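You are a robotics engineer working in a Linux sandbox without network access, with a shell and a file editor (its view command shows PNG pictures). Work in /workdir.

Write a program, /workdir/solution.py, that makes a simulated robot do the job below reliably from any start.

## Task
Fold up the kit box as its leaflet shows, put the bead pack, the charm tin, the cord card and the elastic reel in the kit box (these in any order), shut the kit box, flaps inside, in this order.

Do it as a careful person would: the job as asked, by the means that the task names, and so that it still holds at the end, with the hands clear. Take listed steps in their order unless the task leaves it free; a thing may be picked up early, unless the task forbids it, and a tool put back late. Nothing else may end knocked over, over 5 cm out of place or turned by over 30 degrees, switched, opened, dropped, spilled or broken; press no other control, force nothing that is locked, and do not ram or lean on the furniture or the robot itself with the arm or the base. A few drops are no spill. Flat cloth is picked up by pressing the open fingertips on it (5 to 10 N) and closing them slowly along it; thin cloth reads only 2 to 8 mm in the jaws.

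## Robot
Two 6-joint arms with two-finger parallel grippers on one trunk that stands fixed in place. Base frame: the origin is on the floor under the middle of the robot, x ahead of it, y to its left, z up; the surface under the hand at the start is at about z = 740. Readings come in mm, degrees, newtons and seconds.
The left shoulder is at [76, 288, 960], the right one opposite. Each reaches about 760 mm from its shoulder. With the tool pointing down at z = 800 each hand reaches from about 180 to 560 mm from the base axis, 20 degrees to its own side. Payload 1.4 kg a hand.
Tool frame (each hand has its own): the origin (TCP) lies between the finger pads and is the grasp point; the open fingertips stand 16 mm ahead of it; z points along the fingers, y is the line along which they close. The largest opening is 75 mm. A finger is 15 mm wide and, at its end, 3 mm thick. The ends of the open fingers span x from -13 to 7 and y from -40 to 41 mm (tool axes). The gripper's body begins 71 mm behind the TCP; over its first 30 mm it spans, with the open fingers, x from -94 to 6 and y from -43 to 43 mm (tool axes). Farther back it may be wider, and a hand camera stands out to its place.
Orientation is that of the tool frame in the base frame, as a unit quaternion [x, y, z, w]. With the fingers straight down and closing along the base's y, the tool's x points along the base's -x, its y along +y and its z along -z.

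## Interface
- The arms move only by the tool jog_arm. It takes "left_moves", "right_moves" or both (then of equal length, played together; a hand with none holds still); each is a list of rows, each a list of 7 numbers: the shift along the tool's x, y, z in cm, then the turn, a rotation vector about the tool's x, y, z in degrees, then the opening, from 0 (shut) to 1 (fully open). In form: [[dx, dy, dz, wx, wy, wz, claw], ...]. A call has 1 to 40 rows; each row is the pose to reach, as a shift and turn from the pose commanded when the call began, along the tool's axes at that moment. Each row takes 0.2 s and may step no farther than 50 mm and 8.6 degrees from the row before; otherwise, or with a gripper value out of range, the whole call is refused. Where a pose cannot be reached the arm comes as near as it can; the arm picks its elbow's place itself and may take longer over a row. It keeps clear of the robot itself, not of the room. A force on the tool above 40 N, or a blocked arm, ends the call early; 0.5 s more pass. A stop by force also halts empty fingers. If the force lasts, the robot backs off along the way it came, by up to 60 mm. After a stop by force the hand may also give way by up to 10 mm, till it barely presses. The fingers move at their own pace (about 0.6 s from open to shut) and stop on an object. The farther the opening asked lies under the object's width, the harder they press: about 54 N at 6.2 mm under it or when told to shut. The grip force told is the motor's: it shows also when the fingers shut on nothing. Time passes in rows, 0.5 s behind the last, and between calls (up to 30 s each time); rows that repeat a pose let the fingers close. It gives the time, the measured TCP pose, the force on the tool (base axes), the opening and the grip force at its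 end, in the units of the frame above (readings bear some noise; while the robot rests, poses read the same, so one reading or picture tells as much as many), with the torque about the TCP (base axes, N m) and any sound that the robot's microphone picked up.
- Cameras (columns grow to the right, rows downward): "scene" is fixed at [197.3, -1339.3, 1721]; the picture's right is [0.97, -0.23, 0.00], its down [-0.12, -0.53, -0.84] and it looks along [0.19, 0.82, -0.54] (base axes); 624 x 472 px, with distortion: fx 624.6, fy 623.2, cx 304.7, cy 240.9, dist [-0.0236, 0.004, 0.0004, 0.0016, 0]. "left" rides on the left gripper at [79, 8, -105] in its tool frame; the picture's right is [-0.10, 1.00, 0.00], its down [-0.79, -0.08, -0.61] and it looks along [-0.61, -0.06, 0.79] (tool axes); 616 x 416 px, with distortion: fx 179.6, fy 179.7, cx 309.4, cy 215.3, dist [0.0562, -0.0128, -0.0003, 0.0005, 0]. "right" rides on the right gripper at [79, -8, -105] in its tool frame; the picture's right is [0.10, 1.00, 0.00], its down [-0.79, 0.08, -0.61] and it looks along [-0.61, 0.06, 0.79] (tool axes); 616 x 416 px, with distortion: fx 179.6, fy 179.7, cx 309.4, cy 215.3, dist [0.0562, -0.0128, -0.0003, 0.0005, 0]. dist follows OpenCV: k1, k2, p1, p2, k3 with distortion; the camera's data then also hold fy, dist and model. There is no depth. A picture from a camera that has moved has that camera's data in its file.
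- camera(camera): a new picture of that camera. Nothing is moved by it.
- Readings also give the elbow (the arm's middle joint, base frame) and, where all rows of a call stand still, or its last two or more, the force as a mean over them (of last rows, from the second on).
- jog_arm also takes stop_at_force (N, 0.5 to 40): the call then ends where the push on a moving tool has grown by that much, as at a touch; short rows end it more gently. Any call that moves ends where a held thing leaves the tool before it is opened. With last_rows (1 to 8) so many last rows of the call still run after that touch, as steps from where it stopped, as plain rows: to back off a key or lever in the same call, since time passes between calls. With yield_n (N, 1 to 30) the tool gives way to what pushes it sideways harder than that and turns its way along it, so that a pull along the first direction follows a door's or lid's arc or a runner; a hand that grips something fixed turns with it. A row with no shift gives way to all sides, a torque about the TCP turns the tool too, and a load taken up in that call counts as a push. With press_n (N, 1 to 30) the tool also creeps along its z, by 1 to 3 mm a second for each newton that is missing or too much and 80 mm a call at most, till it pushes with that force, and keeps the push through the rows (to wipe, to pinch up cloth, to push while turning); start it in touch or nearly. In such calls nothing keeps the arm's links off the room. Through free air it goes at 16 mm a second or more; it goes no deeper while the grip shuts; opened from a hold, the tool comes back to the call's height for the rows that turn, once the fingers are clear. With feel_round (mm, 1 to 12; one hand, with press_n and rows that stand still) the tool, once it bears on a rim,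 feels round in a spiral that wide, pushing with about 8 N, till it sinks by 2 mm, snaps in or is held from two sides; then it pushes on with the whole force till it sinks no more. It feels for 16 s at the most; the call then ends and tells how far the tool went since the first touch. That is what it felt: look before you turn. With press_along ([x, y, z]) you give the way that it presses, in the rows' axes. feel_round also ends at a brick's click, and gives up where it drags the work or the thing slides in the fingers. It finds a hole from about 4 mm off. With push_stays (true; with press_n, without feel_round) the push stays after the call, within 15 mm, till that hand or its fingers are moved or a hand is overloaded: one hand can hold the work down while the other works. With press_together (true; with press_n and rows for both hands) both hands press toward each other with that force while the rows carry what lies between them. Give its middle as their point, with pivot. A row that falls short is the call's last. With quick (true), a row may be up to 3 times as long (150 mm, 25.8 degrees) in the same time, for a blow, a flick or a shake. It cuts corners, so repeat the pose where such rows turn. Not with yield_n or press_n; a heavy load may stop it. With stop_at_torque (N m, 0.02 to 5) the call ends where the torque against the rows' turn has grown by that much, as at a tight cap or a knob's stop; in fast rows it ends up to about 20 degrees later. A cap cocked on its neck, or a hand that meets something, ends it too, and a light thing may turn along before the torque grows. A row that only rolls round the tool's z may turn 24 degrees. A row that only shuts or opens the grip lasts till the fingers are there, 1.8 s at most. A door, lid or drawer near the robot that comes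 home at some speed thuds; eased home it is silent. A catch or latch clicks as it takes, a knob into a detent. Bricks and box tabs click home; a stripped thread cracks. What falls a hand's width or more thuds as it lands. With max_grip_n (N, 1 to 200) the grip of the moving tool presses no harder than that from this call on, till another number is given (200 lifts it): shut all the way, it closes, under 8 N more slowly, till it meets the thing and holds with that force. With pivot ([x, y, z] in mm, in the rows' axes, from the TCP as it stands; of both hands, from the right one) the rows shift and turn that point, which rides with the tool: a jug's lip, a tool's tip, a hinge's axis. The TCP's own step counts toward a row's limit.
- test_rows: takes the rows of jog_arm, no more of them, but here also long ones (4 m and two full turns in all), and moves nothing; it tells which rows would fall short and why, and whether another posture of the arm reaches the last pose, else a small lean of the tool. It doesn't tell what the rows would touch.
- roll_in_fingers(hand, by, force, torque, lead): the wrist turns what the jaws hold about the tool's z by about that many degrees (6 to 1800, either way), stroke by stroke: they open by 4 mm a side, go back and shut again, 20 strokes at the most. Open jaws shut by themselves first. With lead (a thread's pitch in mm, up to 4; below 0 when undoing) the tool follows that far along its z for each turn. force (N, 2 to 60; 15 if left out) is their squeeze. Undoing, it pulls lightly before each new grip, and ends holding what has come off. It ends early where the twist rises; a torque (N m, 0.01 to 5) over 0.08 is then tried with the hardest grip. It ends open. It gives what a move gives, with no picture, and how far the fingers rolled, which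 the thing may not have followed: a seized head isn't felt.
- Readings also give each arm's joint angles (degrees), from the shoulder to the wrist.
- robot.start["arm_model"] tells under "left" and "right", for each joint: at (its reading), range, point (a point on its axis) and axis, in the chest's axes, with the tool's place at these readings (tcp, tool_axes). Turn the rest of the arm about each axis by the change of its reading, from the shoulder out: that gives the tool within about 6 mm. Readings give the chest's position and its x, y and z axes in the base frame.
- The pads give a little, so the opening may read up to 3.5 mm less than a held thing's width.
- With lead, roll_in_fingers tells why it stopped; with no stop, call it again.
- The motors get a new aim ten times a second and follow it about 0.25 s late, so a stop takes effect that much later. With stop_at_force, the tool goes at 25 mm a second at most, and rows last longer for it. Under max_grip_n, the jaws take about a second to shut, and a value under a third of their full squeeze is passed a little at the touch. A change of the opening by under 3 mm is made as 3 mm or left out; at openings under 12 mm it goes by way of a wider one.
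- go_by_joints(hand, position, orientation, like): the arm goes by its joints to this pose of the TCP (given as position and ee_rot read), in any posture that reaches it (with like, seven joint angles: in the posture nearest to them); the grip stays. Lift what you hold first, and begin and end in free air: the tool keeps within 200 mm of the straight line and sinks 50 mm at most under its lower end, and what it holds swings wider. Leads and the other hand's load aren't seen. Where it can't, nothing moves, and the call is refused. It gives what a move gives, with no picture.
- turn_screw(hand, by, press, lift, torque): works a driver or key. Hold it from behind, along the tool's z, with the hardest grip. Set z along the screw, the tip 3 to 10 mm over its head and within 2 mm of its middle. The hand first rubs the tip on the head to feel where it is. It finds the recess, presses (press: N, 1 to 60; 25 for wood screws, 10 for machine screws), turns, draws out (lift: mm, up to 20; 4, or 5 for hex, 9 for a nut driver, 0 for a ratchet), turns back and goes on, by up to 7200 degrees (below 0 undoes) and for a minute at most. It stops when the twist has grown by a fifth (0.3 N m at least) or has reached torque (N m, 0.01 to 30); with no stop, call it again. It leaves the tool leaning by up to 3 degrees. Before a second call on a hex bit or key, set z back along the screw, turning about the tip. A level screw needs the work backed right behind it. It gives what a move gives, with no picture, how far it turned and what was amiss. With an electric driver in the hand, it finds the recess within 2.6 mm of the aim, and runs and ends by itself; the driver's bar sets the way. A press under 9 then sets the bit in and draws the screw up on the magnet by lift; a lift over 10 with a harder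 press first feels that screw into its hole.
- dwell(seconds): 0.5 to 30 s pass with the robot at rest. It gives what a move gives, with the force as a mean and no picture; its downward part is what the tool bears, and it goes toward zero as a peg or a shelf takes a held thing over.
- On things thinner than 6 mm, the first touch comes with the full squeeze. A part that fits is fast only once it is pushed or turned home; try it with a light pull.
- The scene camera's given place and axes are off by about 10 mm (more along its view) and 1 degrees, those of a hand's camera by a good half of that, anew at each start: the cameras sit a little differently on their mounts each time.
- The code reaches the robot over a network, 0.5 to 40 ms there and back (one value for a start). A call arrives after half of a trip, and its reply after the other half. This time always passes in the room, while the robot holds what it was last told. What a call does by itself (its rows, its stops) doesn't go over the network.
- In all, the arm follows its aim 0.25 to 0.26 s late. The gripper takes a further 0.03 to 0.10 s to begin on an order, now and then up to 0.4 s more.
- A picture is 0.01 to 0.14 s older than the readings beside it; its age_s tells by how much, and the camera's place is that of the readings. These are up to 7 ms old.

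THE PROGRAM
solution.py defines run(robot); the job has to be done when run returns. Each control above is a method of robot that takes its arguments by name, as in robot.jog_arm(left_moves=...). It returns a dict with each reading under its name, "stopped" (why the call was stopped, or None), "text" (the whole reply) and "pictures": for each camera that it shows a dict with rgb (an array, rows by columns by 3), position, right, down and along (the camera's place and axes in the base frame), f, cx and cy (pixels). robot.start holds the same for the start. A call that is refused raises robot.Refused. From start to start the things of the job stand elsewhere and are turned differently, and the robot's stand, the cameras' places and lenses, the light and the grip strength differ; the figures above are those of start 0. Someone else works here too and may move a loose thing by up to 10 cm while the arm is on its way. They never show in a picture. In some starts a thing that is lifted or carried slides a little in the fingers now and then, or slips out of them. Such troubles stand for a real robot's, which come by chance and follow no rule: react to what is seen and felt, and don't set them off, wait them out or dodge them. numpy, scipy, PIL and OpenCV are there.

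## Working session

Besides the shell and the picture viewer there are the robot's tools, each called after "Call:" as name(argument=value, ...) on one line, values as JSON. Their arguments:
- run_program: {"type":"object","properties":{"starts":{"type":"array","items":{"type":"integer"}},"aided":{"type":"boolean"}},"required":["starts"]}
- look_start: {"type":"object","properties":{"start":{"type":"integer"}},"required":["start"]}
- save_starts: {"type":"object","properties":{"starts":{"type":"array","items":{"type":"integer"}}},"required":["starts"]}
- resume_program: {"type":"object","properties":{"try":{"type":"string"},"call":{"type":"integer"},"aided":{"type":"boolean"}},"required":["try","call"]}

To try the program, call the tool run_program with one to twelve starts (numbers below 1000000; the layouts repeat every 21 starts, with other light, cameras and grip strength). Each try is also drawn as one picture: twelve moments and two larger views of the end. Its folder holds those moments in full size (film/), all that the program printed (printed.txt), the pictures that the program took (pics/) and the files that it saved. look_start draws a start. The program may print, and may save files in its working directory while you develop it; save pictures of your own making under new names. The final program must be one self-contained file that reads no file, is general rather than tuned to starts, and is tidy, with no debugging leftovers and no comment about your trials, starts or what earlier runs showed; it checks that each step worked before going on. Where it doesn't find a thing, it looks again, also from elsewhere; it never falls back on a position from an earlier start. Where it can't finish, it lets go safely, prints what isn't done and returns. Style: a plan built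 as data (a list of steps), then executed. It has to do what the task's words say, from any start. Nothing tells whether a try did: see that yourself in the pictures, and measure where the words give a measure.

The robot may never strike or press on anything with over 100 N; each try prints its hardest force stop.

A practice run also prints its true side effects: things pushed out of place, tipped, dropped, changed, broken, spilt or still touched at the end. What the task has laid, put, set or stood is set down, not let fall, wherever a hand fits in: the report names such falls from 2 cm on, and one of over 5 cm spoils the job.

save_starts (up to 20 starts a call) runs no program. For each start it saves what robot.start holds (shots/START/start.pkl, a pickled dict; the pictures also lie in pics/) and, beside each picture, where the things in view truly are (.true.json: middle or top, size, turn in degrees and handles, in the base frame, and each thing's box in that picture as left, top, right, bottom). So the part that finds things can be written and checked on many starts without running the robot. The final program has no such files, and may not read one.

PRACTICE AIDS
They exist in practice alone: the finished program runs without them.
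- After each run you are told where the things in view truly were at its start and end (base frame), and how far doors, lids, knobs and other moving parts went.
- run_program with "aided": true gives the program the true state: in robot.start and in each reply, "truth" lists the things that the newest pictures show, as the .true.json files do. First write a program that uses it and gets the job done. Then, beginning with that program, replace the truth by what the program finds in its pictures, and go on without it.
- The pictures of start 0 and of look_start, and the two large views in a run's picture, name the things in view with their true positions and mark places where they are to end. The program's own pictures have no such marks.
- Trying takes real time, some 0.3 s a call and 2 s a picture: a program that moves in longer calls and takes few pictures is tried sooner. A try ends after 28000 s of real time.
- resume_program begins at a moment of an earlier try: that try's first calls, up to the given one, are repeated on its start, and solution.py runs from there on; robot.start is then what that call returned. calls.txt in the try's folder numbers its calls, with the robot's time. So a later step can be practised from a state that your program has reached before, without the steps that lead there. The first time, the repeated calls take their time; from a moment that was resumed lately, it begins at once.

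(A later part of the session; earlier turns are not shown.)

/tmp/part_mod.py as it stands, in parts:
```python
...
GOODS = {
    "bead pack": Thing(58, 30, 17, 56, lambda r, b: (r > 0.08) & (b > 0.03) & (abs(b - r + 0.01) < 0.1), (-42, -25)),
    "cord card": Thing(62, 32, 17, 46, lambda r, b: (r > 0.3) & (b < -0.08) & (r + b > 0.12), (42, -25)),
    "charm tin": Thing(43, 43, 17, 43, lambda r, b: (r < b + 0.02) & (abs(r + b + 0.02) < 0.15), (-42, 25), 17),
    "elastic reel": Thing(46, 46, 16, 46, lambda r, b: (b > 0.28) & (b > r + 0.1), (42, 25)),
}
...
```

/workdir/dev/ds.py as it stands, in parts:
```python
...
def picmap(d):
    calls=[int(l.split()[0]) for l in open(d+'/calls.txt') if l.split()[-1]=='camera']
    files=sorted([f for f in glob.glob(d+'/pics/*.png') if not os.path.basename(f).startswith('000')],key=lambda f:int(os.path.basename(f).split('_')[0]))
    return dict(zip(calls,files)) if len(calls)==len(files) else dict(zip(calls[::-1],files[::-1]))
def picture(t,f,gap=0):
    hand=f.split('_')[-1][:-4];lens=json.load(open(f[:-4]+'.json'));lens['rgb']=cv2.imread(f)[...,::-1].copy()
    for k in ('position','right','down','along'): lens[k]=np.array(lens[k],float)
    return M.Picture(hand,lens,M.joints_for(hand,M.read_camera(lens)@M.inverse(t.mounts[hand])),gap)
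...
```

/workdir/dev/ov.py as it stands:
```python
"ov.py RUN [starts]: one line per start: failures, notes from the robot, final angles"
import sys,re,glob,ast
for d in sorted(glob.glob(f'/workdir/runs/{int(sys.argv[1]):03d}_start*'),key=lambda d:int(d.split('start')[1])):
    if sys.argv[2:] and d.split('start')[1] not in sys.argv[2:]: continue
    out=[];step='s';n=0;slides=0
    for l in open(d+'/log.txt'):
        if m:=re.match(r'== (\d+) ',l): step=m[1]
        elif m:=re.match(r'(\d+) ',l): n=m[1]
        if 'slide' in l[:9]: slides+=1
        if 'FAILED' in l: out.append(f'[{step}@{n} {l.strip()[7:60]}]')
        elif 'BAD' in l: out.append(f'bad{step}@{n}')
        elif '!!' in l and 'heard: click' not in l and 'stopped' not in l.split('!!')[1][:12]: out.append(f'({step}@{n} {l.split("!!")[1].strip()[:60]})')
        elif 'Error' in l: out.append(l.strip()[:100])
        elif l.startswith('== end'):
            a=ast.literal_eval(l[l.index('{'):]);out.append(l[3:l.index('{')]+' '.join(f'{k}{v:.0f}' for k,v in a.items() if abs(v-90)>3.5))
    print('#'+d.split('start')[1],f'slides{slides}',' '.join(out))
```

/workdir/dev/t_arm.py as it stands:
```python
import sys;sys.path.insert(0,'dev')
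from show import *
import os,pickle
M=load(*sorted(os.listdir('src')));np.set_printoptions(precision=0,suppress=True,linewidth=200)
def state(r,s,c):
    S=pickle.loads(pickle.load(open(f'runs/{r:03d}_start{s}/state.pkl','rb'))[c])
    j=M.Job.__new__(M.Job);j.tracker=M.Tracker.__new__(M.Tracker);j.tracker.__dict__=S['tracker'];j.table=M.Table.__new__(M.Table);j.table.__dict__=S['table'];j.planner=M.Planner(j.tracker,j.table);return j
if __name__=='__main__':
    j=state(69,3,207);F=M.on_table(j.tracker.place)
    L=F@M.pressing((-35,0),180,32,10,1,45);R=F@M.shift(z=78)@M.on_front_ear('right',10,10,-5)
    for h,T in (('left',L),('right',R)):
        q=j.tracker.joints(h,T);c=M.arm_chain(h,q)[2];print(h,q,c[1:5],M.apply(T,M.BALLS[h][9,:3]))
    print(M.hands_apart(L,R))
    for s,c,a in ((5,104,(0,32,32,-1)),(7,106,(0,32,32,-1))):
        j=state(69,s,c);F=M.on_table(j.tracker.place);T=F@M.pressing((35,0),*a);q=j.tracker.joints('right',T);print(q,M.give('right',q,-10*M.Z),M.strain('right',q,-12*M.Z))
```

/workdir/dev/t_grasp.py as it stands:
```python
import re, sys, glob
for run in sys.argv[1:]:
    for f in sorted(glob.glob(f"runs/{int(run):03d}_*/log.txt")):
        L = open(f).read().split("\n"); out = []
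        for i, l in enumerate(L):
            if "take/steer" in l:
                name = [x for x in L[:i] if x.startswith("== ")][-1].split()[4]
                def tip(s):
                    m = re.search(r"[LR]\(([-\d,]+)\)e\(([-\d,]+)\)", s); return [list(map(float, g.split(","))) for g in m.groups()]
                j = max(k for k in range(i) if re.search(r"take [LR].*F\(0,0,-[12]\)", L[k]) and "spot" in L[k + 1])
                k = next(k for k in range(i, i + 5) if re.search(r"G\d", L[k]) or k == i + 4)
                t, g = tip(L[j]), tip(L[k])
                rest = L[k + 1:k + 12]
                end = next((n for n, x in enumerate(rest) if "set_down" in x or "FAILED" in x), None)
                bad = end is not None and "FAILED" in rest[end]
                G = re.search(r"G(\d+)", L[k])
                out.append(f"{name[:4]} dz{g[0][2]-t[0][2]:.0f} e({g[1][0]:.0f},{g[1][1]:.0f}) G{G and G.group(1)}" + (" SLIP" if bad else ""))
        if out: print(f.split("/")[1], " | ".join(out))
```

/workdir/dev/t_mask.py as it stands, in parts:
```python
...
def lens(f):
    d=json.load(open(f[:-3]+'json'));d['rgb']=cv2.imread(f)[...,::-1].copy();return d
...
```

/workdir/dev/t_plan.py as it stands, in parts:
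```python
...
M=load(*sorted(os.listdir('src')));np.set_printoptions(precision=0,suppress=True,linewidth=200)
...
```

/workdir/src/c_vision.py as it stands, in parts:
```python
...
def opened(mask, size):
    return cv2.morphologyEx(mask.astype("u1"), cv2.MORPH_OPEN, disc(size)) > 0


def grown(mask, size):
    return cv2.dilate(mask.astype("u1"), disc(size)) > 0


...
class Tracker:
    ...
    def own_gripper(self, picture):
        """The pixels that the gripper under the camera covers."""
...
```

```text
truly, at the start (base frame, mm): kit box middle [494.0, 216.0, 741.0], turned -81.0 degrees; bead pack middle [606.0, -110.0, 754.0], turned 59.0 degrees; kit box inside top [495.0, 217.0, 743.0], turned -81.0 degrees; charm tin middle [546.0, -74.0, 754.0], turned 59.0 degrees; cord card middle [482.0, -35.0, 754.0], turned 59.0 degrees; elastic reel middle [418.0, 4.0, 754.0], turned 59.0 degrees; kit box inner wall middle [360.0, 195.0, 741.0], turned to -0.0 degrees (shut 90.0, open 0.0); kit box wall top middle [384.0, 199.0, 741.0], turned to -0.0 degrees (shut 90.0, open 0.0); kit box front wall middle [409.0, 203.0, 741.0], turned to -0.0 degrees (shut 90.0, open 0.0); kit box left front ear middle [388.0, 319.0, 741.0], turned to -0.0 degrees (shut 90.0, open 0.0); kit box right front ear middle [426.0, 86.0, 741.0], turned to -0.0 degrees (shut 90.0, open 0.0); kit box left side middle [475.0, 333.0, 741.0], turned to 0.0 degrees (shut 90.0, open 0.0); kit box right side middle [512.0, 100.0, 741.0], turned to 0.0 degrees (shut 90.0, open 0.0); kit box back wall middle [578.0, 230.0, 741.0], turned to -0.0 degrees (shut 90.0, open 0.0); kit box left back ear middle [559.0, 346.0, 741.0], turned to 0.0 degrees (shut 90.0, open 0.0); kit box right back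 ear middle [596.0, 113.0, 741.0], turned to 0.0 degrees (shut 90.0, open 0.0)
truly, at the end (base frame, mm): kit box middle [481.0, 150.0, 741.0], turned -17.0 degrees; bead pack middle [606.0, -110.0, 754.0], turned 59.0 degrees; kit box inside top [482.0, 152.0, 743.0], turned -17.0 degrees; charm tin middle [546.0, -74.0, 754.0], turned 59.0 degrees; cord card middle [482.0, -36.0, 754.0], turned 59.0 degrees; elastic reel middle [418.0, 3.0, 754.0], turned 59.0 degrees; kit box left lid wing middle [435.0, 308.0, 818.0], turned to 98.5 degrees (shut 90.0, open 0.0); kit box lid flap middle [536.0, 333.0, 857.0], turned to 58.2 degrees (shut 90.0, open 0.0); kit box left back ear middle [430.0, 230.0, 763.0], turned to 88.6 degrees (shut 90.0, open 0.0); kit box left side middle [389.0, 178.0, 763.0], turned to 89.7 degrees (shut 90.0, open 0.0); kit box lid middle [523.0, 290.0, 804.0], turned to 0.4 degrees (shut 90.0, open 0.0); kit box wall top middle [464.0, 92.0, 785.0], turned to 81.3 degrees (shut 90.0, open 0.0); kit box back wall middle [505.0, 228.0, 755.0], turned to 37.2 degrees (shut 90.0, open 0.0); kit box inner wall middle [465.0, 96.0, 764.0], turned to 97.7 degrees (shut 90.0, open 0.0); kit box front wall middle [463.0, 89.0, 763.0], turned to 89.4 degrees (shut 90.0, open 0.0); kit box right lid wing middle [607.0, 257.0, 818.0], turned to 99.1 degrees (shut 90.0, open 0.0)
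truly, parts that move: kit box inner wall turns from 90 (shut) to 0 (open) degrees: -0 at the start, -0 to 110 on the way, 97.7 at the end; kit box wall top turns from 90 (shut) to 0 (open) degrees: -0 at the start, -0 to 97.9 on the way, 81.3 at the end; kit box front wall turns from 90 (shut) to 0 (open) degrees: -0 at the start, -0 to 90.7 on the way, 89.4 at the end; kit box left front ear turns from 90 (shut) to 0 (open) degrees: -0 at the start, -19.1 to 161.9 on the way, 89.5 at the end; kit box right front ear turns from 90 (shut) to 0 (open) degrees: -0 at the start, -26.5 to 166 on the way, 89.6 at the end; kit box left side turns from 90 (shut) to 0 (open) degrees: 0 at the start, 0 to 142.8 on the way, 89.7 at the end; kit box right side turns from 90 (shut) to 0 (open) degrees: 0 at the start, 0 to 145.5 on the way, 90.8 at the end; kit box back wall turns from 90 (shut) to 0 (open) degrees: -0 at the start, -0.3 to 77.5 on the way, 37.2 at the end
put the bead pack in the box: there is no place at which the hands can do it
put the bead pack in the box: there is no place at which the hands can do it
put the bead pack in the box: there is no place at which the hands can do it
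put the bead pack in the box: there is no place at which the hands can do it
put the bead pack in the box: there is no place at which the hands can do it
Giving up: 5 tries did not do it. Not done: put the bead pack in the box; put the cord card in the box; put th

start 176: the program ran to its end; ended at 827 s after 540 calls; force stops 0; side effects: none; picture: runs/082_start176/film.png
truly, at the start (base frame, mm): kit box middle [482.0, 84.0, 741.0], turned -111.0 degrees; bead pack middle [452.0, -125.0, 754.0], turned -101.0 degrees; kit box inside top [484.0, 84.0, 743.0], turned -111.0 degrees; charm tin middle [521.0, -138.0, 754.0], turned -101.0 degrees; cord card middle [594.0, -153.0, 754.0], turned -101.0 degrees; elastic reel middle [668.0, -167.0, 754.0], turned -101.0 degrees; kit box inner wall middle [357.0, 134.0, 741.0], turned to 0.0 degrees (shut 90.0, open 0.0); kit box right front ear middle [358.0, 6.0, 741.0], turned to -0.0 degrees (shut 90.0, open 0.0); kit box wall top middle [379.0, 125.0, 741.0], turned to -0.0 degrees (shut 90.0, open 0.0); kit box front wall middle [402.0, 116.0, 741.0], turned to -0.0 degrees (shut 90.0, open 0.0); kit box right side middle [439.0, -26.0, 741.0], turned to 0.0 degrees (shut 90.0, open 0.0); kit box right back ear middle [519.0, -56.0, 741.0], turned to 0.0 degrees (shut 90.0, open 0.0); kit box left front ear middle [443.0, 226.0, 741.0], turned to -0.0 degrees (shut 90.0, open 0.0); beige goods board middle [560.0, -146.0, 743.0], turned -101.0 degrees; kit box left side middle [525.0, 195.0, 741.0], turned to 0.0 degrees (shut 90.0, open 0.0); kit box right lid wing middle [601.0, -77.0, 741.0], turned to 0.0 degrees (shut 90.0, open 0.0)
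truly, at the end (base frame, mm): kit box middle [369.0, 129.0, 741.0], turned -27.0 degrees; kit box inside top [370.0, 130.0, 743.0], turned -27.0 degrees; kit box lid middle [372.0, 135.0, 781.0], turned to 95.6 degrees (shut 90.0, open 0.0); kit box wall top middle [341.0, 74.0, 785.0], turned to 80.8 degrees (shut 90.0, open 0.0); kit box inner wall middle [343.0, 78.0, 764.0], turned to 98.2 degrees (shut 90.0, open 0.0); kit box front wall middle [340.0, 71.0, 763.0], turned to 89.4 degrees (shut 90.0, open 0.0); kit box lid flap middle [345.0, 82.0, 761.0], turned to 84.0 degrees (shut 90.0, open 0.0); kit box back wall middle [398.0, 187.0, 763.0], turned to 87.6 degrees (shut 90.0, open 0.0); kit box left lid wing middle [290.0, 174.0, 765.0], turned to 96.5 degrees (shut 90.0, open 0.0); kit box left back ear middle [332.0, 216.0, 763.0], turned to 89.4 degrees (shut 90.0, open 0.0); kit box left front ear middle [279.0, 105.0, 763.0], turned to 89.5 degrees (shut 90.0, open 0.0); kit box left side middle [282.0, 172.0, 763.0], turned to 89.7 degrees (shut 90.0, open 0.0); kit box right side middle [455.0, 86.0, 763.0], turned to 90.4 degrees (shut 90.0, open 0.0); beige goods board middle [561.0, -146.0, 743.0], turned -101.0 degrees
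truly, parts that move: kit box inner wall turns from 90 (shut) to 0 (open) degrees: 0 at the start, 0 to 109.6 on the way, 98.2 at the end; kit box right front ear turns from 90 (shut) to 0 (open) degrees: -0 at the start, -13.7 to 161.8 on the way, 89.6 at the end; kit box wall top turns from 90 (shut) to 0 (open) degrees: -0 at the start, -0 to 98.4 on the way, 80.8 at the end; kit box front wall turns from 90 (shut) to 0 (open) degrees: -0 at the start, -0 to 90.8 on the way, 89.4 at the end; kit box right side turns from 90 (shut) to 0 (open) degrees: 0 at the start, 0 to 140.9 on the way, 90.4 at the end; kit box right back ear turns from 90 (shut) to 0 (open) degrees: 0 at the start, -13.7 to 171.8 on the way, 89.9 at the end; kit box left front ear turns from 90 (shut) to 0 (open) degrees: -0 at the start, -13.1 to 164.2 on the way, 89.5 at the end; kit box left side turns from 90 (shut) to 0 (open) degrees: 0 at the start, 0 to 140.6 on the way, 89.7 at the end

start 177: the program ran to its end; ended at 812 s after 543 calls; force stops 0; side effects: none; picture: runs/082_start177/film.png
truly, at the start (base frame, mm): kit box middle [480.0, -1.0, 741.0], turned -26.0 degrees; bead pack middle [469.0, -234.0, 754.0], turned -99.0 degrees; kit box inside top [481.0, 1.0, 743.0], turned -26.0 degrees; charm tin middle [538.0, -244.0, 754.0], turned -99.0 degrees; cord card middle [613.0, -256.0, 754.0], turned -99.0 degrees; elastic reel middle [687.0, -267.0, 754.0], turned -99.0 degrees; kit box left front ear middle [336.0, -29.0, 741.0], turned to -0.0 degrees (shut 90.0, open 0.0); kit box left side middle [374.0, 51.0, 741.0], turned to 0.0 degrees (shut 90.0, open 0.0); kit box left back ear middle [411.0, 127.0, 741.0], turned to 0.0 degrees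 (shut 90.0, open 0.0); kit box front wall middle [443.0, -78.0, 741.0], turned to -0.0 degrees (shut 90.0, open 0.0); kit box wall top middle [432.0, -100.0, 741.0], turned to -0.0 degrees (shut 90.0, open 0.0); kit box inner wall middle [422.0, -122.0, 741.0], turned to 0.0 degrees (shut 90.0, open 0.0); kit box left lid wing middle [456.0, 198.0, 741.0], turned to 0.0 degrees (shut 90.0, open 0.0); kit box back wall middle [517.0, 77.0, 741.0], turned to -0.0 degrees (shut 90.0, open 0.0); kit box lid middle [552.0, 149.0, 741.0], turned to -0.0 degrees (shut 90.0, open 0.0); kit box right front ear middle [548.0, -131.0, 741.0], turned to -0.0 degrees (shut 90.0, open 0.0)
truly, at the end (base frame, mm): kit box middle [503.0, -3.0, 741.0], turned -21.0 degrees; kit box inside top [504.0, -1.0, 743.0], turned -21.0 degrees; kit box lid middle [506.0, 3.0, 781.0], turned to 94.3 degrees (shut 90.0, open 0.0); kit box wall top middle [482.0, -60.0, 785.0], turned to 83.7 degrees (shut 90.0, open 0.0); kit box front wall middle [480.0, -63.0, 763.0], turned to 89.3 degrees (shut 90.0, open 0.0); kit box inner wall middle [483.0, -56.0, 764.0], turned to 95.3 degrees (shut 90.0, open 0.0); kit box back wall middle [526.0, 58.0, 763.0], turned to 89.0 degrees (shut 90.0, open 0.0); kit box lid flap middle [484.0, -52.0, 761.0], turned to 85.7 degrees (shut 90.0, open 0.0); kit box left back ear middle [458.0, 80.0, 763.0], turned to 89.5 degrees (shut 90.0, open 0.0); kit box left lid wing middle [420.0, 33.0, 765.0], turned to 94.9 degrees (shut 90.0, open 0.0); kit box right lid wing middle [589.0, -31.0, 765.0], turned to 98.5 degrees (shut 90.0, open 0.0); kit box left side middle [413.0, 32.0, 763.0], turned to 90.2 degrees (shut 90.0, open 0.0); kit box right side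 middle [594.0, -37.0, 763.0], turned to 89.5 degrees (shut 90.0, open 0.0); beige goods board middle [578.0, -251.0, 743.0], turned -99.0 degrees; box leaflet middle [890.0, 98.0, 873.0], turned -75.0 degrees
truly, parts that move: kit box left front ear turns from 90 (shut) to 0 (open) degrees: -0 at the start, -17.1 to 164.7 on the way, 89.6 at the end; kit box left side turns from 90 (shut) to 0 (open) degrees: 0 at the start, 0 to 142.1 on the way, 90.2 at the end; kit box left back ear turns from 90 (shut) to 0 (open) degrees: 0 at the start, -17.1 to 171.2 on the way, 89.5 at the end; kit box front wall turns from 90 (shut) to 0 (open) degrees: -0 at the start, -0 to 91.3 on the way, 89.3 at the end; kit box wall top turns from 90 (shut) to 0 (open) degrees: -0 at the start, -0 to 98.2 on the way, 83.7 at the end; kit box inner wall turns from 90 (shut) to 0 (open) degrees: 0 at the start, 0 to 110 on the way, 95.3 at the end; kit box left lid wing turns from 90 (shut) to 0 (open) degrees: 0 at the start, 0 to 159.1 on the way, 94.9 at the end; kit box back wall turns from 90 (shut) to 0 (open) degrees: -0 at the start, -0.2 to 90.6 on the way, 89 at the end
fold in the right front ear: it stands at -8 degrees

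start 178: the program ran to its end; ended at 779 s after 515 calls; force stops 0; side effects: none; picture: runs/082_start178/film.png
truly, at the start (base frame, mm): kit box middle [438.0, 17.0, 741.0], turned -75.0 degrees; bead pack middle [389.0, -201.0, 754.0], turned -85.0 degrees; kit box inside top [440.0, 17.0, 743.0], turned -75.0 degrees; charm tin middle [459.0, -195.0, 754.0], turned -85.0 degrees; cord card middle [534.0, -189.0, 754.0], turned -85.0 degrees; elastic reel middle [609.0, -183.0, 754.0], turned -85.0 degrees; kit box inner wall middle [308.0, -18.0, 741.0], turned to -0.0 degrees (shut 90.0, open 0.0); kit box wall top middle [331.0, -12.0, 741.0], turned to -0.0 degrees (shut 90.0, open 0.0); kit box front wall middle [355.0, -5.0, 741.0], turned to -0.0 degrees (shut 90.0, open 0.0); kit box left front ear middle [323.0, 108.0, 741.0], turned to -0.0 degrees (shut 90.0, open 0.0); beige goods board middle [499.0, -192.0, 743.0], turned -85.0 degrees; kit box right front ear middle [384.0, -120.0, 741.0], turned to -0.0 degrees (shut 90.0, open 0.0); kit box left side middle [408.0, 131.0, 741.0], turned to 0.0 degrees (shut 90.0, open 0.0); kit box right side middle [469.0, -97.0, 741.0], turned to 0.0 degrees (shut 90.0, open 0.0); kit box left back ear middle [490.0, 153.0, 741.0], turned to 0.0 degrees (shut 90.0, open 0.0); kit box back wall middle [521.0, 39.0, 741.0], turned to -0.0 degrees (shut 90.0, open 0.0)
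truly, at the end (base frame, mm): kit box middle [418.0, 94.0, 741.0], turned -22.0 degrees; kit box inside top [419.0, 96.0, 743.0], turned -22.0 degrees; kit box wall top middle [396.0, 37.0, 785.0], turned to 82.2 degrees (shut 90.0, open 0.0); kit box lid middle [421.0, 101.0, 781.0], turned to 95.9 degrees (shut 90.0, open 0.0); kit box inner wall middle [397.0, 41.0, 764.0], turned to 96.7 degrees (shut 90.0, open 0.0); kit box front wall middle [394.0, 34.0, 763.0], turned to 89.4 degrees (shut 90.0, open 0.0); kit box lid flap middle [399.0, 45.0, 761.0], turned to 83.7 degrees (shut 90.0, open 0.0); kit box back wall middle [443.0, 154.0, 763.0], turned to 87.3 degrees (shut 90.0, open 0.0); kit box left lid wing middle [337.0, 133.0, 765.0], turned to 97.1 degrees (shut 90.0, open 0.0); kit box left back ear middle [374.0, 178.0, 763.0], turned to 89.4 degrees (shut 90.0, open 0.0); kit box left side middle [329.0, 130.0, 763.0], turned to 89.9 degrees (shut 90.0, open 0.0); kit box right side middle [508.0, 58.0, 763.0], turned to 90.0 degrees (shut 90.0, open 0.0); beige goods board middle [500.0, -192.0, 743.0], turned -85.0 degrees
truly, parts that move: kit box inner wall turns from 90 (shut) to 0 (open) degrees: -0 at the start, -0 to 110.4 on the way, 96.7 at the end; kit box wall top turns from 90 (shut) to 0 (open) degrees: -0 at the start, -0 to 98.6 on the way, 82.2 at the end; kit box front wall turns from 90 (shut) to 0 (open) degrees: -0 at the start, -0 to 90.9 on the way, 89.4 at the end; kit box left front ear turns from 90 (shut) to 0 (open) degrees: -0 at the start, -14.6 to 166.5 on the way, 89.5 at the end; kit box right front ear turns from 90 (shut) to 0 (open) degrees: -0 at the start, -22.6 to 165.1 on the way, 89.5 at the end; kit box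 left side turns from 90 (shut) to 0 (open) degrees: 0 at the start, 0 to 141.3 on the way, 89.9 at the end; kit box right side turns from 90 (shut) to 0 (open) degrees: 0 at the start, 0 to 144.1 on the way, 90 at the end; kit box left back ear turns from 90 (shut) to 0 (open) degrees: 0 at the start, -14.6 to 171.5 on the way, 89.4 at the end

start 179: the program ran to its end; ended at 847 s after 546 calls; force stops 0; side effects: none; picture: runs/082_start179/film.png
truly, at the start (base frame, mm): kit box middle [425.0, 138.0, 741.0], turned 50.0 degrees; bead pack middle [388.0, -148.0, 754.0], turned -74.0 degrees; kit box inside top [424.0, 139.0, 743.0], turned 50.0 degrees; charm tin middle [455.0, -129.0, 754.0], turned -74.0 degrees; cord card middle [527.0, -109.0, 754.0], turned -74.0 degrees; elastic reel middle [599.0, -88.0, 754.0], turned -74.0 degrees; kit box left back ear middle [285.0, 102.0, 741.0], turned to 0.0 degrees (shut 90.0, open 0.0); kit box back wall middle [359.0, 193.0, 741.0], turned to -0.0 degrees (shut 90.0, open 0.0); kit box left side middle [350.0, 47.0, 741.0], turned to 0.0 degrees (shut 90.0, open 0.0); kit box left lid wing middle [226.0, 163.0, 741.0], turned to 0.0 degrees (shut 90.0, open 0.0); kit box lid middle [298.0, 244.0, 741.0], turned to -0.0 degrees (shut 90.0, open 0.0); kit box left front ear middle [417.0, -9.0, 741.0], turned to -0.0 degrees (shut 90.0, open 0.0); kit box lid flap middle [239.0, 293.0, 741.0], turned to 0.0 degrees (shut 90.0, open 0.0); beige goods board middle [493.0, -118.0, 743.0], turned -74.0 degrees; kit box front wall middle [491.0, 83.0, 741.0], turned to -0.0 degrees (shut 90.0, open 0.0); kit box right back ear middle [435.0, 283.0, 741.0], turned to 0.0 degrees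 (shut 90.0, open 0.0)
truly, at the end (base frame, mm): kit box inside top [421.0, 92.0, 743.0], turned -13.0 degrees; kit box lid middle [422.0, 97.0, 782.0], turned to 95.0 degrees (shut 90.0, open 0.0); kit box wall top middle [406.0, 31.0, 785.0], turned to 83.2 degrees (shut 90.0, open 0.0); kit box front wall middle [405.0, 28.0, 763.0], turned to 89.3 degrees (shut 90.0, open 0.0); kit box inner wall middle [407.0, 35.0, 764.0], turned to 95.8 degrees (shut 90.0, open 0.0); kit box lid flap middle [408.0, 39.0, 763.0], turned to 84.6 degrees (shut 90.0, open 0.0); kit box back wall middle [435.0, 154.0, 763.0], turned to 87.3 degrees (shut 90.0, open 0.0); kit box left back ear middle [364.0, 167.0, 763.0], turned to 89.3 degrees (shut 90.0, open 0.0); kit box left lid wing middle [334.0, 116.0, 766.0], turned to 97.3 degrees (shut 90.0, open 0.0); kit box right side middle [514.0, 68.0, 763.0], turned to 89.7 degrees (shut 90.0, open 0.0); kit box left side middle [326.0, 113.0, 763.0], turned to 89.9 degrees (shut 90.0, open 0.0); beige goods board middle [494.0, -118.0, 743.0], turned -74.0 degrees; box leaflet middle [846.0, 74.0, 873.0], turned -76.0 degrees
truly, parts that move: kit box left back ear turns from 90 (shut) to 0 (open) degrees: 0 at the start, -17.9 to 171.9 on the way, 89.3 at the end; kit box back wall turns from 90 (shut) to 0 (open) degrees: -0 at the start, -0.5 to 90.6 on the way, 87.3 at the end; kit box left side turns from 90 (shut) to 0 (open) degrees: 0 at the start, 0 to 142.3 on the way, 89.9 at the end; kit box left lid wing turns from 90 (shut) to 0 (open) degrees: 0 at the start, 0 to 163 on the way, 97.3 at the end; kit box lid turns from 90 (shut) to 0 (open) degrees: -0 at the start, -0.2 to 95.1 on the way, 95 at the end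; kit box left front ear turns from 90 (shut) to 0 (open) degrees: -0 at the start, -17.9 to 164.8 on the way, 89.5 at the end; kit box lid flap turns from 90 (shut) to 0 (open) degrees: 0 at the start, 0 to 107.3 on the way, 84.6 at the end; kit box front wall turns from 90 (shut) to 0 (open) degrees: -0 at the start, -0 to 90.7 on the way, 89.3 at the end

start 182: the program ran to its end; ended at 860 s after 561 calls; force stops 0; side effects: none; picture: runs/082_start182/film.png
truly, at the start (base frame, mm): kit box middle [441.0, 53.0, 741.0], turned 6.0 degrees; bead pack middle [613.0, -202.0, 754.0], turned 93.0 degrees; kit box inside top [441.0, 54.0, 743.0], turned 6.0 degrees; charm tin middle [543.0, -206.0, 754.0], turned 93.0 degrees; cord card middle [468.0, -210.0, 754.0], turned 93.0 degrees; elastic reel middle [393.0, -215.0, 754.0], turned 93.0 degrees; kit box left back ear middle [315.0, 125.0, 741.0], turned to 0.0 degrees (shut 90.0, open 0.0); kit box left side middle [323.0, 40.0, 741.0], turned to 0.0 degrees (shut 90.0, open 0.0); kit box left lid wing middle [316.0, 209.0, 741.0], turned to 0.0 degrees (shut 90.0, open 0.0); kit box back wall middle [432.0, 138.0, 741.0], turned to -0.0 degrees (shut 90.0, open 0.0); kit box left front ear middle [333.0, -47.0, 741.0], turned to -0.0 degrees (shut 90.0, open 0.0); kit box lid middle [423.0, 218.0, 741.0], turned to -0.0 degrees (shut 90.0, open 0.0); kit box front wall middle [450.0, -33.0, 741.0], turned to -0.0 degrees (shut 90.0, open 0.0); kit box wall top middle [452.0, -58.0, 741.0], turned to -0.0 degrees (shut 90.0, open 0.0); kit box lid flap middle [415.0, 294.0, 741.0], turned to 0.0 degrees (shut 90.0, open 0.0); kit box inner wall middle [455.0, -82.0, 741.0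], turned to 0.0 degrees (shut 90.0, open 0.0)
truly, at the end (base frame, mm): kit box inside top [422.0, 9.0, 743.0], turned -29.0 degrees; kit box wall top middle [392.0, -46.0, 785.0], turned to 82.6 degrees (shut 90.0, open 0.0); kit box lid middle [424.0, 13.0, 781.0], turned to 94.8 degrees (shut 90.0, open 0.0); kit box front wall middle [390.0, -49.0, 763.0], turned to 89.4 degrees (shut 90.0, open 0.0); kit box inner wall middle [394.0, -43.0, 764.0], turned to 96.4 degrees (shut 90.0, open 0.0); kit box lid flap middle [396.0, -39.0, 761.0], turned to 85.0 degrees (shut 90.0, open 0.0); kit box back wall middle [452.0, 64.0, 763.0], turned to 88.3 degrees (shut 90.0, open 0.0); kit box left back ear middle [387.0, 96.0, 763.0], turned to 89.4 degrees (shut 90.0, open 0.0); kit box left lid wing middle [344.0, 55.0, 765.0], turned to 94.3 degrees (shut 90.0, open 0.0); kit box left side middle [336.0, 54.0, 763.0], turned to 89.6 degrees (shut 90.0, open 0.0); kit box right lid wing middle [501.0, -32.0, 766.0], turned to 99.9 degrees (shut 90.0, open 0.0); kit box right side middle [506.0, -39.0, 763.0], turned to 89.7 degrees (shut 90.0, open 0.0); beige goods board middle [503.0, -208.0, 743.0], turned 93.0 degrees
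truly, parts that move: kit box left back ear turns from 90 (shut) to 0 (open) degrees: 0 at the start, -7.6 to 168.4 on the way, 89.4 at the end; kit box left side turns from 90 (shut) to 0 (open) degrees: 0 at the start, 0 to 138 on the way, 89.6 at the end; kit box left lid wing turns from 90 (shut) to 0 (open) degrees: 0 at the start, 0 to 159.7 on the way, 94.3 at the end; kit box back wall turns from 90 (shut) to 0 (open) degrees: -0 at the start, -0.2 to 90.6 on the way, 88.3 at the end; kit box left front ear turns from 90 (shut) to 0 (open) degrees: -0 at the start, -7.6 to 166 on the way, 89.5 at the end; kit box lid turns from 90 (shut) to 0 (open) degrees: -0 at the start, -0 to 94.8 on the way, 94.8 at the end; kit box front wall turns from 90 (shut) to 0 (open) degrees: -0 at the start, -0 to 90.9 on the way, 89.4 at the end; kit box wall top turns from 90 (shut) to 0 (open) degrees: -0 at the start, -0 to 97.3 on the way, 82.6 at the end

start 183: the program ran to its end; ended at 833 s after 555 calls; force stops 1, the hardest at 40 N; side effects: none; picture: runs/082_start183/film.png
truly, at the start (base frame, mm): kit box middle [427.0, 132.0, 741.0], turned 17.0 degrees; bead pack middle [628.0, -192.0, 754.0], turned 95.0 degrees; kit box inside top [427.0, 133.0, 743.0], turned 17.0 degrees; charm tin middle [558.0, -198.0, 754.0], turned 95.0 degrees; cord card middle [484.0, -205.0, 754.0], turned 95.0 degrees; elastic reel middle [409.0, -211.0, 754.0], turned 95.0 degrees; kit box left side middle [314.0, 97.0, 741.0], turned to 0.0 degrees (shut 90.0, open 0.0); kit box left front ear middle [340.0, 13.0, 741.0], turned to -0.0 degrees (shut 90.0, open 0.0); kit box left back ear middle [290.0, 178.0, 741.0], turned to 0.0 degrees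 (shut 90.0, open 0.0); kit box front wall middle [453.0, 50.0, 741.0], turned to -0.0 degrees (shut 90.0, open 0.0); beige goods board middle [519.0, -202.0, 743.0], turned 95.0 degrees; kit box wall top middle [460.0, 26.0, 741.0], turned to -0.0 degrees (shut 90.0, open 0.0); kit box inner wall middle [467.0, 3.0, 741.0], turned to -0.0 degrees (shut 90.0, open 0.0); kit box left lid wing middle [274.0, 262.0, 741.0], turned to 0.0 degrees (shut 90.0, open 0.0); kit box back wall middle [402.0, 214.0, 741.0], turned to -0.0 degrees (shut 90.0, open 0.0); kit box lid middle [378.0, 291.0, 741.0], turned to -0.0 degrees (shut 90.0, open 0.0)
truly, at the end (base frame, mm): kit box middle [506.0, 1.0, 741.0], turned -19.0 degrees; kit box inside top [506.0, 2.0, 743.0], turned -19.0 degrees; kit box lid middle [507.0, 6.0, 781.0], turned to 94.2 degrees (shut 90.0, open 0.0); kit box wall top middle [486.0, -57.0, 785.0], turned to 83.0 degrees (shut 90.0, open 0.0); kit box back wall middle [526.0, 62.0, 763.0], turned to 88.8 degrees (shut 90.0, open 0.0); kit box front wall middle [485.0, -60.0, 763.0], turned to 89.4 degrees (shut 90.0, open 0.0); kit box inner wall middle [487.0, -53.0, 764.0], turned to 95.9 degrees (shut 90.0, open 0.0); kit box lid flap middle [488.0, -50.0, 761.0], turned to 85.7 degrees (shut 90.0, open 0.0); kit box left lid wing middle [422.0, 34.0, 766.0], turned to 97.3 degrees (shut 90.0, open 0.0); kit box left back ear middle [457.0, 82.0, 763.0], turned to 89.5 degrees (shut 90.0, open 0.0); kit box left side middle [414.0, 32.0, 763.0], turned to 89.5 degrees (shut 90.0, open 0.0); kit box right side middle [597.0, -31.0, 763.0], turned to 89.5 degrees (shut 90.0, open 0.0); beige goods board middle [519.0, -202.0, 743.0], turned 95.0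 degrees; box leaflet middle [838.0, 118.0, 873.0], turned -79.0 degrees
truly, parts that move: kit box left side turns from 90 (shut) to 0 (open) degrees: 0 at the start, 0 to 139.6 on the way, 89.5 at the end; kit box left front ear turns from 90 (shut) to 0 (open) degrees: -0 at the start, -11 to 164.9 on the way, 89.5 at the end; kit box left back ear turns from 90 (shut) to 0 (open) degrees: 0 at the start, -11 to 171.9 on the way, 89.5 at the end; kit box front wall turns from 90 (shut) to 0 (open) degrees: -0 at the start, -0 to 91.1 on the way, 89.4 at the end; kit box wall top turns from 90 (shut) to 0 (open) degrees: -0 at the start, -0 to 97.8 on the way, 83 at the end; kit box inner wall turns from 90 (shut) to 0 (open) degrees: -0 at the start, -0 to 110.3 on the way, 95.9 at the end; kit box left lid wing turns from 90 (shut) to 0 (open) degrees: 0 at the start, 0 to 164.1 on the way, 97.3 at the end; kit box back wall turns from 90 (shut) to 0 (open) degrees: -0 at the start, -0.2 to 90.6 on the way, 88.8 at the end

start 184: the program ran to its end; ended at 1007 s after 673 calls; force stops 0; side effects: none; picture: runs/082_start184/film.png
truly, at the start (base frame, mm): kit box middle [448.0, 259.0, 741.0], turned -117.0 degrees; bead pack middle [537.0, -14.0, 754.0], turned 113.0 degrees; kit box inside top [450.0, 258.0, 743.0], turned -117.0 degrees; charm tin middle [473.0, -42.0, 754.0], turned 113.0 degrees; cord card middle [404.0, -72.0, 754.0], turned 113.0 degrees; elastic reel middle [335.0, -102.0, 754.0], turned 113.0 degrees; kit box right front ear middle [317.0, 194.0, 741.0], turned to -0.0 degrees (shut 90.0, open 0.0); beige goods board middle [436.0, -58.0, 743.0], turned 113.0 degrees; kit box right side middle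 [395.0, 154.0, 741.0], turned to 0.0 degrees (shut 90.0, open 0.0); kit box front wall middle [372.0, 298.0, 741.0], turned to -0.0 degrees (shut 90.0, open 0.0); kit box wall top middle [350.0, 309.0, 741.0], turned to -0.0 degrees (shut 90.0, open 0.0); kit box inner wall middle [328.0, 320.0, 741.0], turned to 0.0 degrees (shut 90.0, open 0.0); kit box right back ear middle [471.0, 115.0, 741.0], turned to 0.0 degrees (shut 90.0, open 0.0); kit box back wall middle [525.0, 220.0, 741.0], turned to -0.0 degrees (shut 90.0, open 0.0); kit box left front ear middle [424.0, 404.0, 741.0], turned to -0.0 degrees (shut 90.0, open 0.0); kit box right lid wing middle [550.0, 86.0, 741.0], turned to 0.0 degrees (shut 90.0, open 0.0)
truly, at the end (base frame, mm): kit box middle [371.0, 196.0, 741.0], turned -16.0 degrees; kit box inside top [372.0, 197.0, 743.0], turned -16.0 degrees; kit box lid middle [373.0, 202.0, 781.0], turned to 95.9 degrees (shut 90.0, open 0.0); kit box wall top middle [354.0, 137.0, 785.0], turned to 82.1 degrees (shut 90.0, open 0.0); kit box front wall middle [353.0, 134.0, 763.0], turned to 89.4 degrees (shut 90.0, open 0.0); kit box inner wall middle [355.0, 141.0, 764.0], turned to 96.8 degrees (shut 90.0, open 0.0); kit box lid flap middle [357.0, 145.0, 761.0], turned to 83.6 degrees (shut 90.0, open 0.0); kit box back wall middle [389.0, 258.0, 763.0], turned to 87.3 degrees (shut 90.0, open 0.0); kit box left lid wing middle [286.0, 226.0, 765.0], turned to 95.0 degrees (shut 90.0, open 0.0); kit box left back ear middle [319.0, 274.0, 763.0], turned to 89.4 degrees (shut 90.0, open 0.0); kit box left side middle [279.0, 222.0, 763.0], turned to 90.1 degrees (shut 90.0, open 0.0); kit box right side middle [464.0, 169.0, 763.0], turned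 to 90.1 degrees (shut 90.0, open 0.0); beige goods board middle [437.0, -57.0, 743.0], turned 113.0 degrees
truly, parts that move: kit box right front ear turns from 90 (shut) to 0 (open) degrees: -0 at the start, -17.7 to 165.1 on the way, 89.5 at the end; kit box right side turns from 90 (shut) to 0 (open) degrees: 0 at the start, 0 to 142.3 on the way, 90.1 at the end; kit box front wall turns from 90 (shut) to 0 (open) degrees: -0 at the start, -0 to 91 on the way, 89.4 at the end; kit box wall top turns from 90 (shut) to 0 (open) degrees: -0 at the start, -0 to 98.4 on the way, 82.1 at the end; kit box inner wall turns from 90 (shut) to 0 (open) degrees: 0 at the start, 0 to 110.1 on the way, 96.8 at the end; kit box right back ear turns from 90 (shut) to 0 (open) degrees: 0 at the start, -17.7 to 172 on the way, 89.4 at the end; kit box back wall turns from 90 (shut) to 0 (open) degrees: -0 at the start, -0.4 to 90.6 on the way, 87.3 at the end; kit box left front ear turns from 90 (shut) to 0 (open) degrees: -0 at the start, -9.4 to 165 on the way, 89.5 at the end
fold up the right side: it stands at 3 degrees

start 188: the program ran to its end; ended at 915 s after 599 calls; force stops 0; side effects: none; picture: runs/082_start188/film.png
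truly, at the start (base frame, mm): kit box middle [394.0, 210.0, 741.0], turned 39.0 degrees; bead pack middle [288.0, -69.0, 754.0], turned -114.0 degrees; kit box inside top [393.0, 212.0, 743.0], turned 39.0 degrees; charm tin middle [352.0, -98.0, 754.0], turned -114.0 degrees; cord card middle [421.0, -129.0, 754.0], turned -114.0 degrees; elastic reel middle [489.0, -160.0, 754.0], turned -114.0 degrees; kit box left side middle [302.0, 136.0, 741.0], turned to 0.0 degrees (shut 90.0, open 0.0); kit box left back ear middle [249.0, 203.0, 741.0], turned to 0.0 degrees (shut 90.0, open 0.0); kit box left front ear middle [357.0, 68.0, 741.0], turned to -0.0 degrees (shut 90.0, open 0.0); kit box back wall middle [340.0, 277.0, 741.0], turned to -0.0 degrees (shut 90.0, open 0.0); kit box front wall middle [448.0, 144.0, 741.0], turned to -0.0 degrees (shut 90.0, open 0.0); kit box left lid wing middle [204.0, 275.0, 741.0], turned to 0.0 degrees (shut 90.0, open 0.0); kit box wall top middle [463.0, 124.0, 741.0], turned to -0.0 degrees (shut 90.0, open 0.0); kit box lid middle [290.0, 340.0, 741.0], turned to -0.0 degrees (shut 90.0, open 0.0); kit box inner wall middle [479.0, 105.0, 741.0], turned to -0.0 degrees (shut 90.0, open 0.0); kit box right side middle [486.0, 284.0, 741.0], turned to 0.0 degrees (shut 90.0, open 0.0)
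truly, at the end (base frame, mm): kit box middle [417.0, 101.0, 741.0], turned -11.0 degrees; kit box inside top [417.0, 102.0, 743.0], turned -11.0 degrees; kit box lid middle [418.0, 107.0, 782.0], turned to 95.2 degrees (shut 90.0, open 0.0); kit box wall top middle [406.0, 41.0, 785.0], turned to 81.6 degrees (shut 90.0, open 0.0); kit box inner wall middle [406.0, 44.0, 764.0], turned to 97.4 degrees (shut 90.0, open 0.0); kit box front wall middle [405.0, 37.0, 763.0], turned to 89.4 degrees (shut 90.0, open 0.0); kit box lid flap middle [407.0, 49.0, 762.0], turned to 84.4 degrees (shut 90.0, open 0.0); kit box back wall middle [429.0, 165.0, 763.0], turned to 87.3 degrees (shut 90.0, open 0.0); kit box left back ear middle [358.0, 174.0, 763.0], turned to 89.4 degrees (shut 90.0, open 0.0); kit box left lid wing middle [330.0, 122.0, 766.0], turned to 98.0 degrees (shut 90.0, open 0.0); kit box right side middle [512.0, 82.0, 763.0], turned to 89.5 degrees (shut 90.0, open 0.0); kit box left side middle [322.0, 119.0, 763.0], turned to 89.8 degrees (shut 90.0, open 0.0); beige goods board middle [389.0, -114.0, 743.0], turned -114.0 degrees; box leaflet middle [785.0, 60.0, 873.0], turned -89.0 degrees
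truly, parts that move: kit box left side turns from 90 (shut) to 0 (open) degrees: 0 at the start, 0 to 140 on the way, 89.8 at the end; kit box left back ear turns from 90 (shut) to 0 (open) degrees: 0 at the start, -11.7 to 169.7 on the way, 89.4 at the end; kit box left front ear turns from 90 (shut) to 0 (open) degrees: -0 at the start, -11.8 to 164.6 on the way, 89.5 at the end; kit box back wall turns from 90 (shut) to 0 (open) degrees: -0 at the start, -0.3 to 90.6 on the way, 87.3 at the end; kit box front wall turns from 90 (shut) to 0 (open) degrees: -0 at the start, -0 to 90.8 on the way, 89.4 at the end; kit box left lid wing turns from 90 (shut) to 0 (open) degrees: 0 at the start, 0 to 164.2 on the way, 98 at the end; kit box wall top turns from 90 (shut) to 0 (open) degrees: -0 at the start, -0 to 96.4 on the way, 81.6 at the end; kit box lid turns from 90 (shut) to 0 (open) degrees: -0 at the start, -0 to 95.2 on the way, 95.2 at the end
```

```bash
cd /workdir
python3 dev/ov.py 82 | cut -c1-220; python3 dev/t_grasp.py 82 2>&1 | tail -3; grep -h "spot charm" runs/082_start168/log.txt; grep -A22 "== 13" runs/082_start168/log.txt | cut -c1-150;  grep -A22 "== 11" runs/082_start175/log.txt | cut -c1-150; grep "spot\|slide\|== " runs/082_start175/log.txt | cut -c1-120 | head -32
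```

```text
#168 slides4 [13@414 it is gone] [13@427 it is gone] [13@444 it is gone] [13@458 it is gone] [13@476 it is gone] [13@476 5 tries did not do it] end @481 706s real 2272s wt81 iw98 bw37 lw95 rw98 lid0 flap59
#169 slides6 bads@12 end @514 778s real 2590s wt82 iw97 rw98 lid94 lw97 flap86
#170 slides6 bad12@432 bad12@432 end @528 816s real 2601s wt86 rw98 lw95 lid94 flap86
#175 slides8 [11@405 there is no place at which the hands can do it] [11@416 there is no place at which the hands can do it] [11@424 there is no place at which the hands can do it] [11@432 there is no place at which the 
#176 slides6 bads@12 bad10@373 bad10@373 bad12@434 end @540 827s real 2780s iw98 wt81 rw96 lw96 lid96 flap84
#177 slides5 [5@194 it stands at -8 degrees] end @543 812s real 2648s wt84 iw95 lw95 lid94 flap86 rw98
#178 slides6 end @515 779s real 2643s iw97 wt82 lw97 lid96 rw96 flap84
#179 slides7 end @546 847s real 2858s lw97 lid95 flap85 rw97 wt83 iw96
#182 slides6 end @561 860s real 2742s lw94 lid95 wt83 flap85 iw96 rw100
#183 slides5 end @555 832s real 2812s wt83 iw96 lw97 lid94 rw97 flap86
#184 slides8 bads@12 [1@120 it stands at 3 degrees] bad14@616 bad14@616 end @673 1007s real 3509s wt82 iw97 lid96 lw95 flap84
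#188 slides9 bads@12 bad12@496 end @599 915s real 2914s lw98 wt82 lid95 iw97 rw94 flap84
   spot charm tin 548,-186,0 s0.72 true 550,-185,92
   spot charm tin 553,-192,0 s0.69 true 554,-187,92
   spot charm tin None s0.31 true 554,-187,92
   spot charm tin None s0.39 true 554,-187,92
   spot charm tin None s0.39 true 554,-187,92
   spot charm tin 546,-186,0 s0.84 true 551,-186,92
   spot charm tin None s0.25 true 551,-186,92
   spot charm tin None s0.25 true 551,-186,92
   spot charm tin 546,-185,0 s0.81 true 551,-186,92
   spot charm tin 552,-190,0 s0.65 true 551,-186,92
   spot charm tin None s0.26 true 551,-186,92
   spot charm tin None s0.25 true 551,-186,92
   spot charm tin None s0.25 true 551,-186,92
   spot charm tin 546,-186,0 s0.80 true 551,-186,92
   spot charm tin None s0.22 true 551,-186,92
   spot charm tin None s0.22 true 551,-186,92
   spot charm tin 546,-186,0 s0.80 true 552,-186,92
   spot charm tin 552,-190,0 s0.62 true 552,-186,92
   spot charm tin None s0.25 true 552,-186,92
   spot charm tin None s0.21 true 552,-186,92
   spot charm tin None s0.23 true 552,-186,92
== 13 put the charm tin in the box @408 632s real 2104s
   team@408 [('r', [270, 21])] margin 11
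409 take/travel L(-197,230,197)e(1,-1,1)g75 R(107,-196,106)e(0,2,2)g75
410 seen_from/go_to R(106,-197,94)e(-1,1,-0)g75
   spot charm tin 553,-192,0 s0.69 true 554,-187,92
412 seen_from/go_to R(110,-203,50)e(-4,-1,-2)g75
   spot charm tin None s0.31 true 554,-187,92
414 seen_from/go_to R(111,-204,87)e(-2,-1,-8)g75
   spot charm tin None s0.39 true 554,-187,92
   spot charm tin None s0.39 true 554,-187,92
   FAILED it is gone
416 let_go L(-197,229,196)e(0,-1,-0)g75 R(112,-203,90)e(1,1,3)g75
417 let_go/rise R(108,-204,187)e(-4,-1,-7)g75
418 let_go/get_in_st
419 let_go/get_in_st
420 review/rise R(105,-207,191)e(0,-2,-3)g75
   look@422 ok n2 fit87,101 place(491,28,-14) off(2,0,0;0.2)
423 view/travel L(-158,168,240)e(-1,-1,-2)g75 R(-76,-223,241)e(3,1,-1)g75
   spot charm tin 546,-186,0 s0.84 true 551,-186,92
   team@425 [('r', [270, 21])] margin 11
426 take/travel L(-196,229,197)e(0,0,0)g75 R(108,-198,106)e(1,1,2)g75
427 seen_from/go_to R(105,-199,92)e(-2,0,-3)g75
   spot charm tin None s0.25 true 551,-186,92
== 11 put the bead pack in the box @407 641s real 2217s
   FAILED there is no place at which the hands can do it
408 let_go L(-35,176,194)e(0,0,1)g75 R(-4,5,187)e(1,2,2)
409 let_go/rise R(-4,5,185)e(0,-1,-8)
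410 let_go/get_in_st
411 let_go/get_in_st
412 review/rise R(-7,5,185)e(-2,-1,-7)
   look@414 ok n2 fit226,241 place(480,150,-17) off(1,0,0;0.1)
415 view/rise R(-7,5,189)e(-2,-1,-2)
416 view/travel L(-120,47,240)e(-1,-1,-1)g75 R(-22,-341,242)e(0,0,1)g75
   spot bead pack 598,-112,60 s0.72 true 606,-109,59
   FAILED there is no place at which the hands can do it
419 let_go L(-120,46,240)e(0,0,0)g75 R(-24,-343,243)e(-2,-2,1)g75
420 let_go/get_in_st
421 let_go/get_in_st
   look@423 ok n2 fit101,106 place(477,151,-17) off(3,0,0;0.3)
424 view/travel L(-118,46,240)e(-1,-1,-1)g75 R(-19,-343,243)e(-1,-2,2)g75
   spot bead pack 600,-111,60 s0.68 true 602,-109,59
   FAILED there is no place at which the hands can do it
427 let_go L(-118,46,239)e(0,-1,-1)g75 R(-20,-345,242)e(-1,-1,-1)g75
428 let_go/get_in_st
429 let_go/get_in_st
   look@431 ok n2 fit106,111 place(477,151,-17) off(0,0,0;0.0)
   spot bead pack 599,-110,58 s0.68 true 601,-112,59
   spot cord card 474,-36,49 s0.51 true 477,-37,59
   spot charm tin 586,-126,0 s0.51 true 541,-76,59
   spot elastic reel 412,4,0 s0.79 true 413,2,59
== 0 fold up the left side @14 15s real 47s
== 1 fold up the right side @54 81s real 284s
   slide 489,209,-81 -> 519,314,-118 of 519,314,-118 [('left', 270, 10, 30)]
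== 2 fold in the left back ear @118 175s real 620s
   slide 517,311,-119 -> 457,206,-66 of 457,206,-66 [('left', 270, 10, 30)]
== 3 fold in the left front ear @144 215s real 743s
== 4 fold in the right back ear @163 246s real 857s
   slide 455,204,-64 -> 425,174,-94 of 425,174,-94 [('left', 270, 10, 10)]
== 5 fold in the right front ear @189 286s real 990s
== 6 raise and lock the front wall @206 318s real 1080s
   slide 418,175,-98 -> 523,145,-105 of 523,145,-105 [('left', 270, -15, 10)]
== 7 fold up the flap @259 398s real 1437s
   slide 532,137,-106 -> 562,167,6 of 622,137,36 [('left', 270, -15, 10)]
== 8 fold up the left wing @297 457s real 1613s
   slide 559,168,7 -> 619,138,44 of 619,138,44 [('left', 90, 10, 30)]
== 9 fold up the right wing @335 522s real 1820s
   slide 617,138,43 -> 557,153,73 of 557,153,73 [('left', 90, 10, 30)]
== 10 raise the lid @374 584s real 2003s
   slide 559,155,74 -> 484,155,-16 of 484,155,-16 [('left', 90, 10, 30)]
== 11 put the bead pack in the box @407 641s real 2217s
   spot bead pack 598,-112,60 s0.72 true 606,-109,59
   spot bead pack 600,-111,60 s0.68 true 602,-109,59
   spot bead pack 600,-111,60 s0.73 true 602,-109,59
   spot bead pack 600,-109,58 s0.76 true 602,-109,59
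== end @445 680s real 2323s {'iw': 97.7, 'wt': 81.3, 'fw': 89.4, 'lfe': 89.5, 'rfe': 89.6, 'LS': 89.7, 'RS': 90.8, 'bw':
```

```bash
cd /workdir && cat dev/t_goods.py; cat > dev/t_tin.py <<'E'
from ds import *
def masks(t,p,good):
    col=M.opened(good.colour(p.red,p.blue)&~t.own_gripper(p),3)
    gl=(p.blue>0.06)&(p.rgb[...,1]>140)&M.grown(M.opened(col,7),41)
    return col,~M.opened(~(col|gl),15)
ims=[]
for r,s,snap,calls in eval(sys.argv[1]):
    P=picmap(f'runs/{r:03d}_start{s}');t=state(r,s,snap).tracker
    for c in calls:
        p=picture(t,P[c],75);col,m=masks(t,p,M.GOODS['charm tin'])
        raw=p.lens['rgb'][...,::-1].copy();v=raw.copy();v[m]=(0,255,255);v[col]=(0,0,255)
        ims.append(np.hstack([raw,v]))
cv2.imwrite('v/tin.png',np.vstack(ims))
E
python3 dev/t_tin.py "[(82,168,408,(411,413,428))]"
```

```text
"find the goods in the start pictures of all saved starts"
import sys,json,glob,pickle;sys.path.insert(0,'/workdir/dev')
from t_plan import M
import cv2,numpy as np
def one(d):
    s=int(d[6:]);S=pickle.load(open(d+'/start.pkl','rb'));t=M.Tracker(S);T={}
    for c in('scene','left','right'):
        j=json.load(open(f'{d}/pics/000_{c}.true.json'));j=j['things'] if isinstance(j,dict) else j
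        T.update({x['name']:x for x in j})
    b=T['kit box'];t.expect_place((*b['centre'][:2],b['yaw']),2,1);P=[]
    for h in M.HANDS:
        p=M.Picture(h,S['pictures'][h],M.joints_for(h,M.read_tool(S,h)),75);t.use_fingertips(p)
        if t.update(p,(),next(t.candidates([p],48,16))): P.append(p)
    out=[]
    for n,g in M.GOODS.items():
        c=np.array(T[n]['centre']);Q=[p for p in P if np.isfinite(x:=p.project(t.camera(p),c)).all() and not p.sample(M.grown(t.own_gripper(p),25),x[None],1)[0]]
        if Q:
            q=M.find_good(t,Q,g,c[:2]-100,c[:2]+100,6);out.append((s,n,np.inf if q is None else M.norm(q[:2]-c[:2])))
    return out
if __name__=='__main__':
    from multiprocessing import Pool
    with Pool(2) as P: R=sum(P.map(one,sorted(glob.glob('shots/*'))),[])
    for n in M.GOODS: A=[r for r in R if r[1]==n];print(n,len(A),[(r[0],round(float(r[2]),0)) for r in A if r[2]>25])
```

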